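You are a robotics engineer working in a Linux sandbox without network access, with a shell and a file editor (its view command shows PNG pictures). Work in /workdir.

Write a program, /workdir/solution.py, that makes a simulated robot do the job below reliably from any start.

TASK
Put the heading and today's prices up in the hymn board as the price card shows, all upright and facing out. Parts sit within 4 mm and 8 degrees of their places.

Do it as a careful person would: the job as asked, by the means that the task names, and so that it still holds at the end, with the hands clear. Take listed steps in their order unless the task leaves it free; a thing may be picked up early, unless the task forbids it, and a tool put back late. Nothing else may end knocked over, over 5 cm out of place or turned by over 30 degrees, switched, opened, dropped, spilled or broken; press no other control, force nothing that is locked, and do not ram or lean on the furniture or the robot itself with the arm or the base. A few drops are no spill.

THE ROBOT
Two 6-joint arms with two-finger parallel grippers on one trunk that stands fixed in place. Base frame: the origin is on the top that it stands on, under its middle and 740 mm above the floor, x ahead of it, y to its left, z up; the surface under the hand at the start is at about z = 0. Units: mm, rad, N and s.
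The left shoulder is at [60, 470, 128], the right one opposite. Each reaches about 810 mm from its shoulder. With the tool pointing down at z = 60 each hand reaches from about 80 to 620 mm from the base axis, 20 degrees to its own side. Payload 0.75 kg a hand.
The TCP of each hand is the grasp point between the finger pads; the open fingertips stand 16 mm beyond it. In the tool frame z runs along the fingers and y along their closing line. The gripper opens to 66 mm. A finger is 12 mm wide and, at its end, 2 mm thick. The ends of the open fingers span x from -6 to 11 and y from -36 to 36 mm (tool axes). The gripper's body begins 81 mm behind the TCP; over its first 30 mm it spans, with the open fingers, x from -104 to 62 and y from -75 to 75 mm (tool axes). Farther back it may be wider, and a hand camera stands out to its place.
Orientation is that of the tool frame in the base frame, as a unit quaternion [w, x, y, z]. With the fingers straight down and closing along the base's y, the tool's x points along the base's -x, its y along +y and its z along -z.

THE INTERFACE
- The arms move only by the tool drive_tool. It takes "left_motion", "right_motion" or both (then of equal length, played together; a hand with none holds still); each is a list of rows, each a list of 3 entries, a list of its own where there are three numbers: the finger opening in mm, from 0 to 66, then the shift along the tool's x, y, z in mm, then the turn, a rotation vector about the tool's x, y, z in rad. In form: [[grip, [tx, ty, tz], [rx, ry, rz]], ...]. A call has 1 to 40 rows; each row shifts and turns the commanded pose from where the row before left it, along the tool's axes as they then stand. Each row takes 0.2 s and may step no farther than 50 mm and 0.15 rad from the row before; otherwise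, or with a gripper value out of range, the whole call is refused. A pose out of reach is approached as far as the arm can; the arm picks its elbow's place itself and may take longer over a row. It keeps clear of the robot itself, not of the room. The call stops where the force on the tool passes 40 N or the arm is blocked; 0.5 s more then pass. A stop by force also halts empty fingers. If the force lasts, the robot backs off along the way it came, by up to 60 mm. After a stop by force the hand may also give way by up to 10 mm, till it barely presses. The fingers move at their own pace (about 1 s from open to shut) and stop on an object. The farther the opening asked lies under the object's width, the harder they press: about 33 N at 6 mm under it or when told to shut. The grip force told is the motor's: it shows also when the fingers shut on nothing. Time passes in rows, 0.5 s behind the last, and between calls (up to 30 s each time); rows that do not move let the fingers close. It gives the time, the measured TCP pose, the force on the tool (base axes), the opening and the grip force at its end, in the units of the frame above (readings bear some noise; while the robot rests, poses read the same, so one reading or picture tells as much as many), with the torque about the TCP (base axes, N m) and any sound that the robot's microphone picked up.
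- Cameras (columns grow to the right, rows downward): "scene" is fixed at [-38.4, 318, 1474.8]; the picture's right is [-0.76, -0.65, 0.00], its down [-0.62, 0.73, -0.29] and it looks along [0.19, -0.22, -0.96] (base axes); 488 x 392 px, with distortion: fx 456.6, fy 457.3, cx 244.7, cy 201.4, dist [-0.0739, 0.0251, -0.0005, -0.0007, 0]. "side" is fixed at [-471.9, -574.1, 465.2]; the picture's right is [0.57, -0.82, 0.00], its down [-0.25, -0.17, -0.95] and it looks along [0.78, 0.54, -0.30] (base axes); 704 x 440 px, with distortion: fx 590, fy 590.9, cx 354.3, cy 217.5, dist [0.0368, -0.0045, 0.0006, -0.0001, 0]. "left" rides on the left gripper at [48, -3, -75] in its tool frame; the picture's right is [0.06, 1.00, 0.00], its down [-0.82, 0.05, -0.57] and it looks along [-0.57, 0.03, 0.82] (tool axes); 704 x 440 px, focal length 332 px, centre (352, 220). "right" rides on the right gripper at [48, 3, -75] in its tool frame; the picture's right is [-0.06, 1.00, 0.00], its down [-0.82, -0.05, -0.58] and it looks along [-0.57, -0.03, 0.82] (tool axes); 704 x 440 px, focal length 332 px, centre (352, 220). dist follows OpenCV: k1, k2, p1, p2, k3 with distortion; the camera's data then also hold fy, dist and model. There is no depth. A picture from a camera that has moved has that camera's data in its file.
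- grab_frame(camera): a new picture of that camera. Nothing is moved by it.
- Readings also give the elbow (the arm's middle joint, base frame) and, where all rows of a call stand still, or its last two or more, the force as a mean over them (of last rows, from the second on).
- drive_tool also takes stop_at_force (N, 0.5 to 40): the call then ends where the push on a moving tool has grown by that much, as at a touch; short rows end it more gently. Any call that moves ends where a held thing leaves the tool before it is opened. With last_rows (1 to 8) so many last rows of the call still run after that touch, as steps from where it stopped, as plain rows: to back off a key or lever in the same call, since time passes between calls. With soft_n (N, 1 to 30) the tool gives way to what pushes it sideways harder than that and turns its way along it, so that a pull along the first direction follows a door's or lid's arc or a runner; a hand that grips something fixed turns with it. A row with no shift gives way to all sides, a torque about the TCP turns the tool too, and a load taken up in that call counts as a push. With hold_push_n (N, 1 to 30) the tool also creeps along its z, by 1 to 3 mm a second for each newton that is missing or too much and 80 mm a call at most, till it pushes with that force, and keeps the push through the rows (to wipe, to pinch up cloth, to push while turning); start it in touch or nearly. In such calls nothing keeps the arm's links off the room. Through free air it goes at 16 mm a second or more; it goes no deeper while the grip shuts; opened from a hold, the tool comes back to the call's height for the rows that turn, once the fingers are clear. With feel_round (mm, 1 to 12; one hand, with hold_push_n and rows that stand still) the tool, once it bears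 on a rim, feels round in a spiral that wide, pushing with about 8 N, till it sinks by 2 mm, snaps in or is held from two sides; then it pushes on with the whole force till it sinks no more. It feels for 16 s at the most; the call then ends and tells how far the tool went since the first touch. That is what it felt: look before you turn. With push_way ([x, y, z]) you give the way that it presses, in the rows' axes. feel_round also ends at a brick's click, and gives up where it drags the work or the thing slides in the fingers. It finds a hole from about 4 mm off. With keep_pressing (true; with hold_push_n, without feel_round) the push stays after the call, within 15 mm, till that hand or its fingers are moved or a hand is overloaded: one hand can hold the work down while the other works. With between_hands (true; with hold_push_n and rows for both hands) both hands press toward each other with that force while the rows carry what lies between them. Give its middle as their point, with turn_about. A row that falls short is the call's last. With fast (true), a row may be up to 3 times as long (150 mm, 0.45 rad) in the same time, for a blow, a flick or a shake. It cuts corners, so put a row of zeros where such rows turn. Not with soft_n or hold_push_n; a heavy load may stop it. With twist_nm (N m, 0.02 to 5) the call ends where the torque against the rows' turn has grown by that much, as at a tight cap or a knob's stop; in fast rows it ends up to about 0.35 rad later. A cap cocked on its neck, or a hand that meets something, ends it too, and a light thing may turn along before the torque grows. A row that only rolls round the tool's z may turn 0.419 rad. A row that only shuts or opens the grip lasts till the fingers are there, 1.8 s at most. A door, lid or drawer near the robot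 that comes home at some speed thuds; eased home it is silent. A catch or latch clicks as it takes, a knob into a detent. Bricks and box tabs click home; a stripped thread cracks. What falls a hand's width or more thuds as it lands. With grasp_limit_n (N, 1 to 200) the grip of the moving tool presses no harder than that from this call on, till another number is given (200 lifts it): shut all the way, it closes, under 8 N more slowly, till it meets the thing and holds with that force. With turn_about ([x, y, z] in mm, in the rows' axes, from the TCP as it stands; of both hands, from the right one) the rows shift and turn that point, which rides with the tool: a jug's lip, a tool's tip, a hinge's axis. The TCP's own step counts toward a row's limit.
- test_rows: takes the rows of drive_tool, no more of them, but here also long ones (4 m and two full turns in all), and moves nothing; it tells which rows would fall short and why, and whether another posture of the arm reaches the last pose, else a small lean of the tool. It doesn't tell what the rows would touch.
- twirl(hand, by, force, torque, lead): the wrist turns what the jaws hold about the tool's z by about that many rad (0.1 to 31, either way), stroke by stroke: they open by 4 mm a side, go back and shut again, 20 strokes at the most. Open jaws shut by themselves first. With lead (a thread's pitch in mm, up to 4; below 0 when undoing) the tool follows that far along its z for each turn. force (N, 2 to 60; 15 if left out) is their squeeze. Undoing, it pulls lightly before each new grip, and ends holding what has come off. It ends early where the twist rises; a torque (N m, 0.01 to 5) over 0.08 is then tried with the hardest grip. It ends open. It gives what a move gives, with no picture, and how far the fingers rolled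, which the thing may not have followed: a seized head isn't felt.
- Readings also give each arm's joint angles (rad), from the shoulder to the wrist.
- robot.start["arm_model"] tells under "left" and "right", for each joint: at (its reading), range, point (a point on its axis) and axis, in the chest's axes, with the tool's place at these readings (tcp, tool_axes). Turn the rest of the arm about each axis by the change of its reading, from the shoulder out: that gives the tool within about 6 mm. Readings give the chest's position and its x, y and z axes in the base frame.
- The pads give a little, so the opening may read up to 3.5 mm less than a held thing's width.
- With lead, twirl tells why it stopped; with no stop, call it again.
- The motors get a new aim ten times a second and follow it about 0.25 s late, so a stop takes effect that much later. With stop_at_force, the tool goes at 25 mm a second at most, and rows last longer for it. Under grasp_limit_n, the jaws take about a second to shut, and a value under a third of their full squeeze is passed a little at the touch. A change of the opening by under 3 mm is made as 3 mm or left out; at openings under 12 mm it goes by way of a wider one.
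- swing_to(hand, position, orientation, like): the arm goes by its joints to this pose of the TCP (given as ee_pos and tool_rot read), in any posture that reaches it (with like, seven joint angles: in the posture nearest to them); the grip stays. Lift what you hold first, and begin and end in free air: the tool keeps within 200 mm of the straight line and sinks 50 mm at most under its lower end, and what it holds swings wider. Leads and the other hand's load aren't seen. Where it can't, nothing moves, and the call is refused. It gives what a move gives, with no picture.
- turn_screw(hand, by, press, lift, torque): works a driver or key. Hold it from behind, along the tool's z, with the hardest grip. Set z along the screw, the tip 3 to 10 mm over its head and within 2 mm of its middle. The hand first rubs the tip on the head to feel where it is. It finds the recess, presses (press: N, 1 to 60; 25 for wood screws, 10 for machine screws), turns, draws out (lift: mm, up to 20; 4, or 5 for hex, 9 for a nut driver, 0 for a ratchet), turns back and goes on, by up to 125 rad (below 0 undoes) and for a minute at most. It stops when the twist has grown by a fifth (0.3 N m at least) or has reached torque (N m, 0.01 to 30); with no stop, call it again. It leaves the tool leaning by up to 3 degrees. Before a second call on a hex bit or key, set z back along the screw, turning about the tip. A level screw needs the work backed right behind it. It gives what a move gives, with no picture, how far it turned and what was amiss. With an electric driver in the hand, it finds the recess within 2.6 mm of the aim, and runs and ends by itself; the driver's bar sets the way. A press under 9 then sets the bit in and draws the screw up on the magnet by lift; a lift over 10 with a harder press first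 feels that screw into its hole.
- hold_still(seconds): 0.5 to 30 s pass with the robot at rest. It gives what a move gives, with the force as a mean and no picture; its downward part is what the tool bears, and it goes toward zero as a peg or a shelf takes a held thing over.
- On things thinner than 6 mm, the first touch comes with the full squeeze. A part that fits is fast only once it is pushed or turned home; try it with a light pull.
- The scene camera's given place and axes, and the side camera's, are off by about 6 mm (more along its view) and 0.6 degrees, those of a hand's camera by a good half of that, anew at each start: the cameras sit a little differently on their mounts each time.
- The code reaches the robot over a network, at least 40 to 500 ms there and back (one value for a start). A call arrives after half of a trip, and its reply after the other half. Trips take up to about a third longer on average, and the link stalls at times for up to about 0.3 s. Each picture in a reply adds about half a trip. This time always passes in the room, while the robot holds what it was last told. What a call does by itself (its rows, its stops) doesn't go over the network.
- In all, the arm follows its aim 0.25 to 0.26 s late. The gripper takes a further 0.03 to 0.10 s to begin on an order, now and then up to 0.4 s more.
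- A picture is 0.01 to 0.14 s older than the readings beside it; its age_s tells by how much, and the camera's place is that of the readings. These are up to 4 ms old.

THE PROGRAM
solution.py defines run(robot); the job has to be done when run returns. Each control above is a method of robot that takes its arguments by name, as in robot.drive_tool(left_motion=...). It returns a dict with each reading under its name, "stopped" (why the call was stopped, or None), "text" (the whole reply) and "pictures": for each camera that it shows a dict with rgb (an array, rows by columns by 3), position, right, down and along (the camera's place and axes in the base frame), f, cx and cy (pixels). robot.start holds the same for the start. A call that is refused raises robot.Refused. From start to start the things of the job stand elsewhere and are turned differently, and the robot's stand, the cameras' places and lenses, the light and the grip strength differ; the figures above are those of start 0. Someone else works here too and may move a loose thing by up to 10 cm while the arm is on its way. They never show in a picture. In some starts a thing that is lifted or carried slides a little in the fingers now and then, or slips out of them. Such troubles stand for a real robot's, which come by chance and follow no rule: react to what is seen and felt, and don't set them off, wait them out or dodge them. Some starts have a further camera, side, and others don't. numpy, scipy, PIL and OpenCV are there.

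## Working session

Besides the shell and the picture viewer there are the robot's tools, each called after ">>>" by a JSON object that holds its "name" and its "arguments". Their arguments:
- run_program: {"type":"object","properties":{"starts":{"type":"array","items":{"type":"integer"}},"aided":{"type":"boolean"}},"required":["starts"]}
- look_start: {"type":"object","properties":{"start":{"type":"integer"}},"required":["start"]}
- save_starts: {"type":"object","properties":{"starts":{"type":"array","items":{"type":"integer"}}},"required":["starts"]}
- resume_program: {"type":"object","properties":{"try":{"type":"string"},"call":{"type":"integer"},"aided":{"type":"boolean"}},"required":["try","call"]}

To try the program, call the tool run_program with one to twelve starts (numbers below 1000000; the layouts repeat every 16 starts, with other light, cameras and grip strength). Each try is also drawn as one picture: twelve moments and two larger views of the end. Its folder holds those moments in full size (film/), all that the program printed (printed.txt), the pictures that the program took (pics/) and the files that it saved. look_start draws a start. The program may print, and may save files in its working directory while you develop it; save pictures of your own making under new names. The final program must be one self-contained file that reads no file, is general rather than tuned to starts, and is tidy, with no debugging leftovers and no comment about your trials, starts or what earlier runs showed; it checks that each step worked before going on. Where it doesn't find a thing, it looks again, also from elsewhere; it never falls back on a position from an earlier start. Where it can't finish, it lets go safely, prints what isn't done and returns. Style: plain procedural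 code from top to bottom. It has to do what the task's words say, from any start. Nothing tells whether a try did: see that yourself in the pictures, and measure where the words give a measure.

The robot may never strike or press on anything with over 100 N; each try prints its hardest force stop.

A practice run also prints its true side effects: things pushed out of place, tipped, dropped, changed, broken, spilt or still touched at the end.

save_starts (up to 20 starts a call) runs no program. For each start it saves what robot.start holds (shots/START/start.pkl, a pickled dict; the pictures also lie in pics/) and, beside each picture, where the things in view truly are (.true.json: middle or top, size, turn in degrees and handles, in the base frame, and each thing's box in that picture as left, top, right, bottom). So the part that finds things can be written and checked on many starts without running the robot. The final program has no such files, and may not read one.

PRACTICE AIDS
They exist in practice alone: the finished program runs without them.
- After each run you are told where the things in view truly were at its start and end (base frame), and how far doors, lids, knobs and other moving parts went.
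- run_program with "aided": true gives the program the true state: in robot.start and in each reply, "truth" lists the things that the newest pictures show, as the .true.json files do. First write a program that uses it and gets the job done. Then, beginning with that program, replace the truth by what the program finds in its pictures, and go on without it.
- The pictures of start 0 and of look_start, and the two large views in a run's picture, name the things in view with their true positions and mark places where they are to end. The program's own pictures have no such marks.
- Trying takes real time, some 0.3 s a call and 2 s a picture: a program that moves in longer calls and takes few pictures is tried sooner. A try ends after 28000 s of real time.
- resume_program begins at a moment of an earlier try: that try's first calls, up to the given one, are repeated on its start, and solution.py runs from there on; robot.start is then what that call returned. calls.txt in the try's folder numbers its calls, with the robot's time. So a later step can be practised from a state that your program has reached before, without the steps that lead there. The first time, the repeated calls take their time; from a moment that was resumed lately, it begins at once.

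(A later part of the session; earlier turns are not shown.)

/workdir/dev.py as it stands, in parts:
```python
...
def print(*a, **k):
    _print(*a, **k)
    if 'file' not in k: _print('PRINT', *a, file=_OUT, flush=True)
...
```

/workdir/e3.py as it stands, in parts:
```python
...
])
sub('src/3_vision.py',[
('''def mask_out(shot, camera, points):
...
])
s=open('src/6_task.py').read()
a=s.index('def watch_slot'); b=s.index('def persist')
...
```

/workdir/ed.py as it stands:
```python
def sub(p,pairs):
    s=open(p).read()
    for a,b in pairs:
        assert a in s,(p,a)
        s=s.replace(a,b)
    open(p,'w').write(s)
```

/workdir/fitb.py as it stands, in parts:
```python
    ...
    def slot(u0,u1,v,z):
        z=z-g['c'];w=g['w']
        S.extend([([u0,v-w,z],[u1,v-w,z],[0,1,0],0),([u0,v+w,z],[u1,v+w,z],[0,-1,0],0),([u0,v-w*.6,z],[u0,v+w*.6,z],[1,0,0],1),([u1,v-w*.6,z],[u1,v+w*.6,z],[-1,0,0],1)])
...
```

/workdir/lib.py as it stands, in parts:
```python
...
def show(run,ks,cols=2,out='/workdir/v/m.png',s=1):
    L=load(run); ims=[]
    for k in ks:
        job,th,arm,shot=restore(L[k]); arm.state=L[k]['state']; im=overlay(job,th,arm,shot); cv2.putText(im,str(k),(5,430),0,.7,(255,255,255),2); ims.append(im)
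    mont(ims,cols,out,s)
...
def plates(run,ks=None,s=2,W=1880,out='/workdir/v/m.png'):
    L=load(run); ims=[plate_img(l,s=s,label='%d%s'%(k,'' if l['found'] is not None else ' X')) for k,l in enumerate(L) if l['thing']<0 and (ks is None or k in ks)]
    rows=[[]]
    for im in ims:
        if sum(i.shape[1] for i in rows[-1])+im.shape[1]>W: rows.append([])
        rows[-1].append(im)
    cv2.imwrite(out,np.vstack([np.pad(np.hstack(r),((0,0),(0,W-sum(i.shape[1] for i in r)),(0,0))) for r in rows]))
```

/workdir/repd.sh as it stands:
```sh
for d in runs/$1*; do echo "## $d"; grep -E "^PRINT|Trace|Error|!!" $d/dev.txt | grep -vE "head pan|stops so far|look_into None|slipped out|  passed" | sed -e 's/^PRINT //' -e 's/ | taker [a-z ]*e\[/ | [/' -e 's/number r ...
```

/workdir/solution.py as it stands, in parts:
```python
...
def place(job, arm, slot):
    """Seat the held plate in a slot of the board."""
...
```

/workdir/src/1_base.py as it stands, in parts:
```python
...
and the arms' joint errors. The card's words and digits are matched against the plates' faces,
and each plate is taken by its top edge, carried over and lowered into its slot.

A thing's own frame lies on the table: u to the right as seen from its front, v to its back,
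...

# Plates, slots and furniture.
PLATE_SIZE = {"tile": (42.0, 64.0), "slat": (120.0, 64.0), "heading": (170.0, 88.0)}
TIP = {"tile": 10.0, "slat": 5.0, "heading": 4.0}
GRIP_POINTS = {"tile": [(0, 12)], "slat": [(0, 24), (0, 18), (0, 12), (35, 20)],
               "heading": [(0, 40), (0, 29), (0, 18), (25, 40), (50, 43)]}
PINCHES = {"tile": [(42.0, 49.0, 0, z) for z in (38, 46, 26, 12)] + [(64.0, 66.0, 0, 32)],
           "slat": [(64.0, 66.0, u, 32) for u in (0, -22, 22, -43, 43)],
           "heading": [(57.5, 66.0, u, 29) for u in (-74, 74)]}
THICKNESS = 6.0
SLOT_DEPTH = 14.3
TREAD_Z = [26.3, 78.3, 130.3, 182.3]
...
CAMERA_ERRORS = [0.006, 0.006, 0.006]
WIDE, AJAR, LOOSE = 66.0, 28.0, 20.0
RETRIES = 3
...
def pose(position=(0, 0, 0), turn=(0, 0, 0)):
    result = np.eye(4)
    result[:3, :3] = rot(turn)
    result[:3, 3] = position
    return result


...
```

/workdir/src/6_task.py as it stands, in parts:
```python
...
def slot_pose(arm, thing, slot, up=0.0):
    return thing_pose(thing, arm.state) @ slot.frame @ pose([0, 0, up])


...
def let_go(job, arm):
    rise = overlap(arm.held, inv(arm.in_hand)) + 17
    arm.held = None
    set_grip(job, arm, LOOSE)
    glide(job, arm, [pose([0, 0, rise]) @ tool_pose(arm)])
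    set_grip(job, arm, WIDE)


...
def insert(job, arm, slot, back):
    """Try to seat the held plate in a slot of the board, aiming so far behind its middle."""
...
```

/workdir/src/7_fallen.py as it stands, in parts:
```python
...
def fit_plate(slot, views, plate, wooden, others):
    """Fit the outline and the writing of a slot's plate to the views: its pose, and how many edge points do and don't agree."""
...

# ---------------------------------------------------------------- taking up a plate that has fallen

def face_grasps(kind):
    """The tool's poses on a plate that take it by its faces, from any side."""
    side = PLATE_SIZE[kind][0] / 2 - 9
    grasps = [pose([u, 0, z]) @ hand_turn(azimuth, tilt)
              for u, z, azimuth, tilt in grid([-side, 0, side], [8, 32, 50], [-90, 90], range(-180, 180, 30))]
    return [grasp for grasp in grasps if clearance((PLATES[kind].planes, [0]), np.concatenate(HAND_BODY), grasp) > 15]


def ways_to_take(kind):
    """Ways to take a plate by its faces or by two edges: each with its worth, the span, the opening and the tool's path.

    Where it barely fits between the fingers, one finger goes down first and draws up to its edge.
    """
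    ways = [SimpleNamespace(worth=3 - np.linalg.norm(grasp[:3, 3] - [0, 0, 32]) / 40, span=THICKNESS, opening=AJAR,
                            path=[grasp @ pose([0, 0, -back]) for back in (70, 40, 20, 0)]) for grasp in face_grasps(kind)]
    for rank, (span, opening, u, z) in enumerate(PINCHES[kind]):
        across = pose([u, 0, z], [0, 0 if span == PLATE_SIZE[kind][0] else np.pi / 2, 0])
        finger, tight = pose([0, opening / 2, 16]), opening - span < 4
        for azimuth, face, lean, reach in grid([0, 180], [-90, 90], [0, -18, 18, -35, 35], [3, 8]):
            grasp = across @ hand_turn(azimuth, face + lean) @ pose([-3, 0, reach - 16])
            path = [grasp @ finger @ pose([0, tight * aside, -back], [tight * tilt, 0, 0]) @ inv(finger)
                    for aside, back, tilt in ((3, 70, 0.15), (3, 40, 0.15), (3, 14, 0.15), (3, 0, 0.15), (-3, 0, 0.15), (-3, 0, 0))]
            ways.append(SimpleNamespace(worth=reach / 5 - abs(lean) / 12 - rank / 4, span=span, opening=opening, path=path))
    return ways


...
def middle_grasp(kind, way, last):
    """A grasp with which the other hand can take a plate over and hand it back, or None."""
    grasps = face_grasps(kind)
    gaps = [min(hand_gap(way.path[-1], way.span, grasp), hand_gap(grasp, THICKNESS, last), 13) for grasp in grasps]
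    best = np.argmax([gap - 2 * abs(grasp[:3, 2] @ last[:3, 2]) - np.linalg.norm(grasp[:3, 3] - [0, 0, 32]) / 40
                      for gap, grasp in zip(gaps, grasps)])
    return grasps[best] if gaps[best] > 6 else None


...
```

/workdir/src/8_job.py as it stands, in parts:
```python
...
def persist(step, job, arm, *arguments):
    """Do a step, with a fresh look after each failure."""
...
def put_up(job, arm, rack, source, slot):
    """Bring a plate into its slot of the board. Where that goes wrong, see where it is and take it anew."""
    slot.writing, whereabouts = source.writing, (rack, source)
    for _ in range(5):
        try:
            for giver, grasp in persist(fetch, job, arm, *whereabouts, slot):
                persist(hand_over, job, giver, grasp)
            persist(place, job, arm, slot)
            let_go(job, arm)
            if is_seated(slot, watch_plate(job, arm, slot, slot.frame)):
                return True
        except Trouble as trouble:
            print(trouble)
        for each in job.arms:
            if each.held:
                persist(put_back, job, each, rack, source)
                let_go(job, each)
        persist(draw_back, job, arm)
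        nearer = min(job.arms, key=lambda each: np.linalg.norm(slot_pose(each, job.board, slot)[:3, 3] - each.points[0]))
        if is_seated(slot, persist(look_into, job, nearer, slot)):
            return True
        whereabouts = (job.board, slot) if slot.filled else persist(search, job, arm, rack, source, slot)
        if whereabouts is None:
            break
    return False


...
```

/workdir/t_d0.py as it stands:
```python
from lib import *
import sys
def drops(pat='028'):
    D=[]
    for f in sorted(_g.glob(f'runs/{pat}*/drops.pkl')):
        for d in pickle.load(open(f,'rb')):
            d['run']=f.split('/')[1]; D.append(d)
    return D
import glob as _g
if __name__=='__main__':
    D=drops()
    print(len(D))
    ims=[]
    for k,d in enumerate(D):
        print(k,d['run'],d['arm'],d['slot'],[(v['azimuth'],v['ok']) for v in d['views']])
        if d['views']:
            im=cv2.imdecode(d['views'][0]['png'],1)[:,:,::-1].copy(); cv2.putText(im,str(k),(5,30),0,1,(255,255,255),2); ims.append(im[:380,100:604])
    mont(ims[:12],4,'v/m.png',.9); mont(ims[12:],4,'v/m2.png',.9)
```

```bash
cd /workdir; sh repd.sh 034 60 | grep -vE "meet giver|no room|again and again" | uniq | cut -c1-140
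```

```text
## runs/034_start144
DROP tile way 315
    !! drive_tool 175 None ['heard: thud']
found nr g181 b7 at [-140.   16.   33.] up -0.0 r five tile e[ 2. -2. -1.] tilt 0/0 call 207
DROP slat way 315
    !! drive_tool 395 None ['heard: thud']
found slat rack g366 b0 at [125. -73.  16.] up -1.0 coffee slat e[1. 1. 2.] tilt 93/94 call 428
taken [-3.  8. 29.] [-0. -1. -0.] op 62.9 coffee slat e[ 2.  2. -1.] tilt 93/93 call 444
The heading and all prices are up.
## runs/034_start145
DROP tile way 182
    !! drive_tool 180 None ['heard: thud']
found nr g373 b7 at [42. 35. 39.] up 0.0 r five tile e[ 0.  3. -2.] tilt 90/90 call 212
found nr g370 b6 at [42. 35. 39.] up 0.0 r five tile e[ 0.  2. -2.] tilt 90/90 call 298
found nr g370 b7 at [42. 35. 39.] up 0.0 r five tile e[ 0.  2. -2.] tilt 90/90 call 384
found nr g370 b7 at [42. 35. 39.] up -0.0 r five tile e[ 0.  3. -1.] tilt 90/90 call 470
found nr g372 b7 at [42. 35. 39.] up -0.0 r five tile e[ 0.  2. -1.] tilt 90/90 call 556
DROP slat way 236
    !! drive_tool 736 None ['heard: thud, thud']
found slat rack g399 b0 at [ -41. -182.    2.] up -1.0 coffee slat e[-0.  1. -2.] tilt 90/89 call 769
taken [-3. 13. 29.] [-0. -1. -0.] op 62.7 coffee slat e[ 2. -0. -5.] tilt 90/89 call 782
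Not done: the middle row's second digit
## runs/034_start146
DROP tile way 280
    !! drive_tool 182 None ['heard: thud']
found nr g198 b5 at [-140.  -21.    3.] up -1.0 r five tile e[ 1. -0. -2.] tilt 90/91 call 214
taken [ 1. 13. 29.] [-0.3 -1.  -0. ] op 62.8 r five tile e[ 3. -3. -5.] tilt 90/91 call 230
DROP slat way 245
    !! drive_tool 437 None ['heard: thud']
found slat rack g372 b5 at [  89. -202.    2.] up -1.0 coffee slat e[-1.  1.  3.] tilt 90/91 call 470
taken [-25.  13.  29.] [-0. -1. -0.] op 62.8 coffee slat e[-1. -1.  0.] tilt 90/91 call 483
The heading and all prices are up.
## runs/034_start148
learn_arm: the board has been moved
DROP tile way 202
    !! drive_tool 190 None ['heard: thud']
found nr g567 b18 at [-85. -29.  22.] up 1.0 r five tile e[-0.  1.  3.] tilt 90/90 call 222
taken [ 0. -9. 48.] [ 0.   0.8 -0.6] op 41.0 r five tile e[0. 4. 2.] tilt 90/90 call 237
DROP slat way 188
    !! drive_tool 434 None ['heard: thud']
found slat rack g428 b2 at [  78. -163.    2.] up -1.0 coffee slat e[1. 1. 2.] tilt 90/91 call 467
taken [ 3. 13. 35.] [-0. -1.  0.] op 63.2 coffee slat e[-1.  0.  6.] tilt 90/91 call 480
The heading and all prices are up.
## runs/034_start149
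DROP tile way 288
found nr g0 b0 None call 225
found hymn board g54 b21 None call 234
found nr g0 b0 None call 249
found nr g82 b10 None call 258
found nr g474 b26 at [-277.  -63.   18.] up 0.9 r five tile e[-1.  1. -1.] tilt 64/64 call 271
taken [ 0. -7. 51.] [ 0.   1.  -0.3] op 40.9 r five tile e[-1.  1.  1.] tilt 64/64 call 285
DROP slat way 318
found slat rack g104 b133 None call 546
found hymn board g1018 b40 at [-114.  -58.   80.] up 0.4 coffee slat e[-1.  1. -1.] tilt 36/36 call 562
taken [-51.  -0.  50.] [ 0.9  0.  -0.5] op 4.9 coffee slat e[-2.  1. -1.] tilt 35/35 call 579
The heading and all prices are up.
## runs/034_start150
DROP tile way 265
    !! drive_tool 173 None ['heard: thud']
found nr g54 b34 None call 205
found hymn board g374 b17 at [ 85. -43.  58.] up 0.0 r five tile e[-0.  1. -0.] tilt 0/0 call 221
found nr g57 b38 None call 300
found hymn board g375 b15 at [ 85. -43.  58.] up 0.0 r five tile e[-0.  1. -0.] tilt 0/0 call 316
found nr g54 b38 None call 395
found hymn board g377 b15 at [ 85. -43.  58.] up 0.0 r five tile e[-0.  1. -0.] tilt 0/0 call 411
found nr g48 b29 None call 490
found hymn board g378 b15 at [ 85. -43.  58.] up 0.0 r five tile e[-0.  1. -0.] tilt 0/0 call 506
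found nr g21 b26 None call 585
found hymn board g373 b17 at [ 85. -43.  58.] up 0.0 r five tile e[-1.  1. -0.] tilt 0/0 call 601
DROP slat way 329
found slat rack g317 b0 at [  60. -240.    2.] up -1.0 coffee slat e[1. 1. 1.] tilt 90/89 call 772
taken [40. 13. 29.] [-0. -1. -0.] op 63.3 coffee slat e[-0. -1.  1.] tilt 90/89 call 791
Not done: the middle row's second digit
```

```bash
cd /workdir && python - <<'E'
from ed import sub
sub('src/7_fallen.py',[('''    ways = [SimpleNamespace(worth=3 - np.linalg.norm(grasp[:3, 3] - [0, 0, 32]) / 40, span=THICKNESS, opening=AJAR,
                            path=[grasp @ pose([0, 0, -back]) for back in (70, 40, 20, 0)]) for grasp in face_grasps(kind)]
''','''    ways = []
    for grasp, (opening, short, worth) in product(face_grasps(kind), [(AJAR, 0, 3), (16.0, 0, 1), (16.0, 14, -2)]):
        ways.append(SimpleNamespace(worth=worth - np.linalg.norm(grasp[:3, 3] - [0, 0, 32]) / 40, span=THICKNESS, opening=opening,
                                    path=[grasp @ pose([0, 0, -back - short]) for back in (70, 40, 20, 0)]))
''')])
E
python - <<'E'
import sys; sys.path.insert(0,'/workdir')
from t_d0 import *
print([(k,d['run'][-3:]) for k,d in enumerate(drops('034')) if d['found'] is not None])
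E
(OMP_NUM_THREADS=1 python t_d4.py '[6,7,14,15,18]' 028; OMP_NUM_THREADS=1 python t_d4.py '[9,16]' 031;  OMP_NUM_THREADS=1 python t_d4.py '[24]' 032) > /tmp/r0.txt 2>&1 & OMP_NUM_THREADS=1 python t_d4.py '[2,20]' 034; wait; cat /tmp/r0.txt
```

```text
[(0, '144'), (1, '144'), (2, '145'), (3, '145'), (4, '145'), (5, '145'), (6, '145'), (7, '145'), (8, '146'), (9, '146'), (10, '148'), (11, '148'), (16, '149'), (18, '149'), (20, '150'), (22, '150'), (24, '150'), (26, '150'), (28, '150'), (29, '150')]
2 tile at [42. 35. 39.] tilt 90 up 0.0: span 6 at [-12.   0.  32.] dir [0.9 0.  0.5] sp 1.2 mid [12.  0.  8.] [-1.  0. -0.] g25 t25 p25 g25 t25 9s
20 tile at [ 85. -43.  58.] tilt 0 up 0.0: span 6 at [ 0.  0. 64.] dir [ 0.  0. -1.] sp 1.6 mid [0. 0. 8.] [-1. -0. -0.] g25 t25 p25 g25 t25 7s
6 slat at [   7. -163.    3.] tilt 91 up -1.0: span 64 at [-19.  13.  35.] dir [-0. -1.  0.] sp 2.9 mid [-51.   0.  32.] [ 1.  0. -0.] g25 t25 p25 g25 t25 6s
7 heading at [ 17. 158.   3.] tilt 89 up 1.0: span 58 at [ 77. -13.  29.] dir [-0.  1. -0.] sp -0.1 mid [-76.   0.   8.] [0.5 0.  0.9] g25 t25 p25 g25 t25 10s
14 slat at [   1. -138.   13.] tilt 109 up -0.9: span 64 at [ 3. 13. 35.] dir [-0. -1.  0.] sp 1.2 mid [-51.   0.  32.] [ 1.  0. -0.] g25 t25 p25 g25 t25 8s
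15 tile at [  9. -25.  22.] tilt 90 up 1.0: span 64 at [ -1. -13.  29.] dir [0.3 1.  0. ] sp 0.7 mid [12.  0.  8.] [-0.9 -0.   0.5] g25 t25 p25 g25 t25 9s
18 slat at [-2. 72. 34.] tilt 52 up 0.8:  FAIL there is no room to take the plate 2s
9 tile at [-129.  -57.   20.] tilt 90 up 0.4: span 6 at [24.  0.  1.] dir [-0.9 -0.   0.5] sp 12.3 mid [-12.   0.   8.] [ 0.5 -0.   0.9] g25 t25 p25 g25 t25 10s
16 slat at [  1. -23.  34.] tilt 56 up -0.8:  FAIL there is no room to take the plate 3s
24 tile at [22. 41. 22.] tilt 89 up 1.0:  FAIL there is no room to take the plate 2s
```

```bash
cd /workdir && python - <<'E'
from ed import sub
sub('src/1_base.py',[('''and each plate is taken by its top edge, carried over and lowered into its slot.
''','''and each plate is taken by its top edge, carried over and lowered into its slot, while the
other hand's camera watches how it lies in the fingers and whether it is seated. A plate that
slips out is looked for and taken up again, by way of the other hand where it lies badly.
'''),
('''TIP = {''','''# By how many degrees a plate is tipped to enter its slot.
TIP = {'''),
('''GRIP_POINTS = {''','''# Where a standing plate may be held: how far beside its middle and how far under its top.
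GRIP_POINTS = {'''),
('''PINCHES = {''','''# How a lying plate may be held by two edges: their distance, the opening, and u and z of the place.
PINCHES = {'''),
('''# Plates, slots and furniture.
PLATE_SIZE = {"tile": (42.0, 64.0), "slat": (120.0, 64.0), "heading": (170.0, 88.0)}
''','''# The plates.
PLATE_SIZE = {"tile": (42.0, 64.0), "slat": (120.0, 64.0), "heading": (170.0, 88.0)}
THICKNESS = 6.0
'''),
('''THICKNESS = 6.0
SLOT_DEPTH''','''
# The board and the card.
SLOT_DEPTH'''),
('WIDE, AJAR, LOOSE = 66.0, 28.0, 20.0','WIDE, AJAR, LOOSE, NARROW = 66.0, 28.0, 20.0, 16.0')])
sub('src/7_fallen.py',[('[(AJAR, 0, 3), (16.0, 0, 1), (16.0, 14, -2)]','[(AJAR, 0, 3), (NARROW, 0, 1), (NARROW, 14, -2)]')])
E
sh mk.sh final; wc -l solution.py; awk 'length>125{print FILENAME":"NR": "length}' solution.py | wc -l; awk 'length>125{print NR": "$0}' solution.py; python -m pyflakes solution.py 2>&1 | head; sed -n 1,55p solution.py
```

```text
1691 solution.py
8
823:     starts = [np.r_[shifts[k % len(shifts)], 0, turns[k // len(shifts)], 0] for k in peaks[np.argsort(-match.ravel()[peaks])[:4]]]
961:     """The light writing on a dark face, given as a grid of points: its picture and its outline. None where it doesn't show."""
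984:     points = np.stack(np.broadcast_arrays(np.arange(-half, half, 0.5), -THICKNESS / 2, np.arange(top, 16, -0.5)[:, None]), -1)
1172:     return slot_pose(arm, thing, slot, SLOT_DEPTH) @ pose(corner + [-arm.side * along, back, up], [0, tip, 0]) @ pose(-corner)
1410:     """Fit the outline and the writing of a slot's plate to the views: its pose, and how many edge points do and don't agree."""
1444:     plate, good, bad = max((fit_plate(slot, views, guess, wooden, others) for guess in guesses), key=lambda fit: fit[1] - fit[2])
1480:         ways.append(SimpleNamespace(worth=worth - np.linalg.norm(grasp[:3, 3] - [0, 0, 32]) / 40, span=THICKNESS, opening=opening,
1488:                     for aside, back, tilt in ((3, 70, 0.15), (3, 40, 0.15), (3, 14, 0.15), (3, 0, 0.15), (-3, 0, 0.15), (-3, 0, 0))]
python3.13: No module named pyflakes
"""Put the heading and the day's prices up in the hymn board, as the price card shows.

The scene camera tells roughly where the board, the two racks and the card stand. The hand
cameras then fit edge models of these things, and one Kalman filter keeps both their places
and the arms' joint errors. The card's words and digits are matched against the plates' faces,
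and each plate is taken by its top edge, carried over and lowered into its slot, while the
other hand's camera watches how it lies in the fingers and whether it is seated. A plate that
slips out is looked for and taken up again, by way of the other hand where it lies badly.

A thing's own frame lies on the table: u to the right as seen from its front, v to its back,
z up. A plate's frame lies at the middle of its lower edge. Lengths are in mm.
"""
from contextlib import suppress
from itertools import product
from types import SimpleNamespace

import cv2
import numpy as np
from scipy.ndimage import map_coordinates, maximum_filter
from scipy.optimize import linear_sum_assignment
from scipy.sparse.csgraph import dijkstra
from scipy.spatial import ConvexHull, KDTree
from scipy.spatial.transform import Rotation

# The plates.
PLATE_SIZE = {"tile": (42.0, 64.0), "slat": (120.0, 64.0), "heading": (170.0, 88.0)}
THICKNESS = 6.0
# By how many degrees a plate is tipped to enter its slot.
TIP = {"tile": 10.0, "slat": 5.0, "heading": 4.0}
# Where a standing plate may be held: how far beside its middle and how far under its top.
GRIP_POINTS = {"tile": [(0, 12)], "slat": [(0, 24), (0, 18), (0, 12), (35, 20)],
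               "heading": [(0, 40), (0, 29), (0, 18), (25, 40), (50, 43)]}
# How a lying plate may be held by two edges: their distance, the opening, and u and z of the place.
PINCHES = {"tile": [(42.0, 49.0, 0, z) for z in (38, 46, 26, 12)] + [(64.0, 66.0, 0, 32)],
           "slat": [(64.0, 66.0, u, 32) for u in (0, -22, 22, -43, 43)],
           "heading": [(57.5, 66.0, u, 29) for u in (-74, 74)]}

# The board and the card.
SLOT_DEPTH = 14.3
TREAD_Z = [26.3, 78.3, 130.3, 182.3]
TREAD_FRONT = [-88.85, -38.85, 11.15, 61.15]
SLOT_V = [-75.0, -25.0, 25.0, 75.0]
COLUMNS = [("slat", -72.0), ("tile", 25.0), ("tile", 77.0)]
SLOT_NAMES = [f"the {row} row's {part}" for row in ("bottom", "middle", "top")
              for part in ("slat", "first digit", "second digit")] + ["the heading"]
CARD_LEAN = np.radians(30.0)
CARD_COLUMNS = [(-155.5, -0.5), (16.0, 66.4), (74.8, 125.2)]
CARD_ROWS = [(27.0, 76.6), (87.0, 136.6), (147.0, 196.6)]

# The robot.
JOINTS = [0, 1, 3, 4, 5, 6]
JOINT_ERRORS = [0.001, 0.02, 0.025, 0.04, 0.04, 0.08]
JOINT_DRIFT = [0.002, 0.002, 0.002, 0.004, 0.003, 0.004]
CAMERA_ERRORS = [0.006, 0.006, 0.006]
WIDE, AJAR, LOOSE, NARROW = 66.0, 28.0, 20.0, 16.0
```

```bash
cd /workdir && python - <<'E'
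from ed import sub
sub('src/3_vision.py',[('''    starts = [np.r_[shifts[k % len(shifts)], 0, turns[k // len(shifts)], 0] for k in peaks[np.argsort(-match.ravel()[peaks])[:4]]]
''','''    best = peaks[np.argsort(-match.ravel()[peaks])[:4]]
    starts = [np.r_[shifts[k % len(shifts)], 0, turns[k // len(shifts)], 0] for k in best]
''')])
sub('src/4_reading.py',[('''"""The light writing on a dark face, given as a grid of points: its picture and its outline. None where it doesn't show."""''',
'''"""The picture and the outline of the light writing on a dark face, given as a grid of points. Or None."""'''),
('''    points = np.stack(np.broadcast_arrays(np.arange(-half, half, 0.5), -THICKNESS / 2, np.arange(top, 16, -0.5)[:, None]), -1)
''','''    across, down = np.arange(-half, half, 0.5), np.arange(top, 16, -0.5)
    points = np.stack(np.broadcast_arrays(across, -THICKNESS / 2, down[:, None]), -1)
''')])
sub('src/6_task.py',[('''    return slot_pose(arm, thing, slot, SLOT_DEPTH) @ pose(corner + [-arm.side * along, back, up], [0, tip, 0]) @ pose(-corner)
''','''    mouth = slot_pose(arm, thing, slot, SLOT_DEPTH)
    return mouth @ pose(corner + [-arm.side * along, back, up], [0, tip, 0]) @ pose(-corner)
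''')])
sub('src/7_fallen.py',[('''"""Fit the outline and the writing of a slot's plate to the views: its pose, and how many edge points do and don't agree."""''',
'''"""Fit a plate's outline and writing to the views: its pose, and how many edge points do and don't agree."""'''),
('''    plate, good, bad = max((fit_plate(slot, views, guess, wooden, others) for guess in guesses), key=lambda fit: fit[1] - fit[2])
''','''    fits = [fit_plate(slot, views, guess, wooden, others) for guess in guesses]
    plate, good, bad = max(fits, key=lambda fit: fit[1] - fit[2])
'''),
('''        ways.append(SimpleNamespace(worth=worth - np.linalg.norm(grasp[:3, 3] - [0, 0, 32]) / 40, span=THICKNESS, opening=opening,
                                    path=[grasp @ pose([0, 0, -back - short]) for back in (70, 40, 20, 0)]))
''','''        path = [grasp @ pose([0, 0, -back - short]) for back in (70, 40, 20, 0)]
        ways.append(SimpleNamespace(worth=worth - off_centre(grasp), span=THICKNESS, opening=opening, path=path))
    drawing_up = [(3, 70, 0.15), (3, 40, 0.15), (3, 14, 0.15), (3, 0, 0.15), (-3, 0, 0.15), (-3, 0, 0)]
'''),
('''for aside, back, tilt in ((3, 70, 0.15), (3, 40, 0.15), (3, 14, 0.15), (3, 0, 0.15), (-3, 0, 0.15), (-3, 0, 0))]''','for aside, back, tilt in drawing_up]'),
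('''def ways_to_take(kind):''','''def off_centre(grasp):
    return np.linalg.norm(grasp[:3, 3] - [0, 0, 32]) / 40


def ways_to_take(kind):'''),
('''    best = np.argmax([gap - 2 * abs(grasp[:3, 2] @ last[:3, 2]) - np.linalg.norm(grasp[:3, 3] - [0, 0, 32]) / 40
                      for gap, grasp in zip(gaps, grasps)])
''','''    best = np.argmax([gap - 2 * abs(grasp[:3, 2] @ last[:3, 2]) - off_centre(grasp) for gap, grasp in zip(gaps, grasps)])
'''),
('taking up a plate that has fallen','taking up a plate that lies badly')])
sub('src/8_job.py',[('''            if each.held:
                persist(put_back, job, each, rack, source)
                let_go(job, each)
''','''            if each.held:
                with suppress(Astray):
                    persist(put_back, job, each, rack, source)
                    let_go(job, each)
''')])
E
OMP_NUM_THREADS=1 python t_d4.py '[2,20]' 034; sh mk.sh final; awk 'length>125{print NR": "$0}' solution.py; python - <<'E'
import ast,re
s=open('/workdir/solution.py').read(); t=ast.parse(s)
names=[n.name for n in t.body if isinstance(n,(ast.FunctionDef,ast.ClassDef))]+[x.id for n in t.body if isinstance(n,ast.Assign) for g in n.targets for x in ast.walk(g) if isinstance(x,ast.Name)]
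print('unused',[n for n in names if len(re.findall(r'\b%s\b'%n,s))<2], 'dups',[n for n in set(names) if names.count(n)>1])
import builtins,symtable
def walk(tab):
    for sy in tab.get_symbols():
        if sy.is_global() and sy.is_referenced(): yield sy.get_name()
    for c in tab.get_children(): yield from walk(c)
import importlib,sys; sys.path.insert(0,'/workdir'); m=importlib.import_module('solution')
print('undefined',{n for n in walk(symtable.symtable(s,'s','exec')) if not hasattr(m,n) and not hasattr(builtins,n)})
E
cp solution.py final_v7.py; cp -r src src_v7
```

```text
2 tile at [42. 35. 39.] tilt 90 up 0.0: span 6 at [-12.   0.  32.] dir [0.9 0.  0.5] sp 1.2 mid [12.  0.  8.] [-1.  0. -0.] g25 t25 p25 g25 t25 11s
20 tile at [ 85. -43.  58.] tilt 0 up 0.0: span 6 at [ 0.  0. 64.] dir [ 0.  0. -1.] sp 1.6 mid [0. 0. 8.] [-1. -0. -0.] g25 t25 p25 g25 t25 7s
unused ['run'] dups []
undefined {'back', 'part', 'kind', 'outer', 'front', 'z', 'x', 'u', 'y', 'row'}
```

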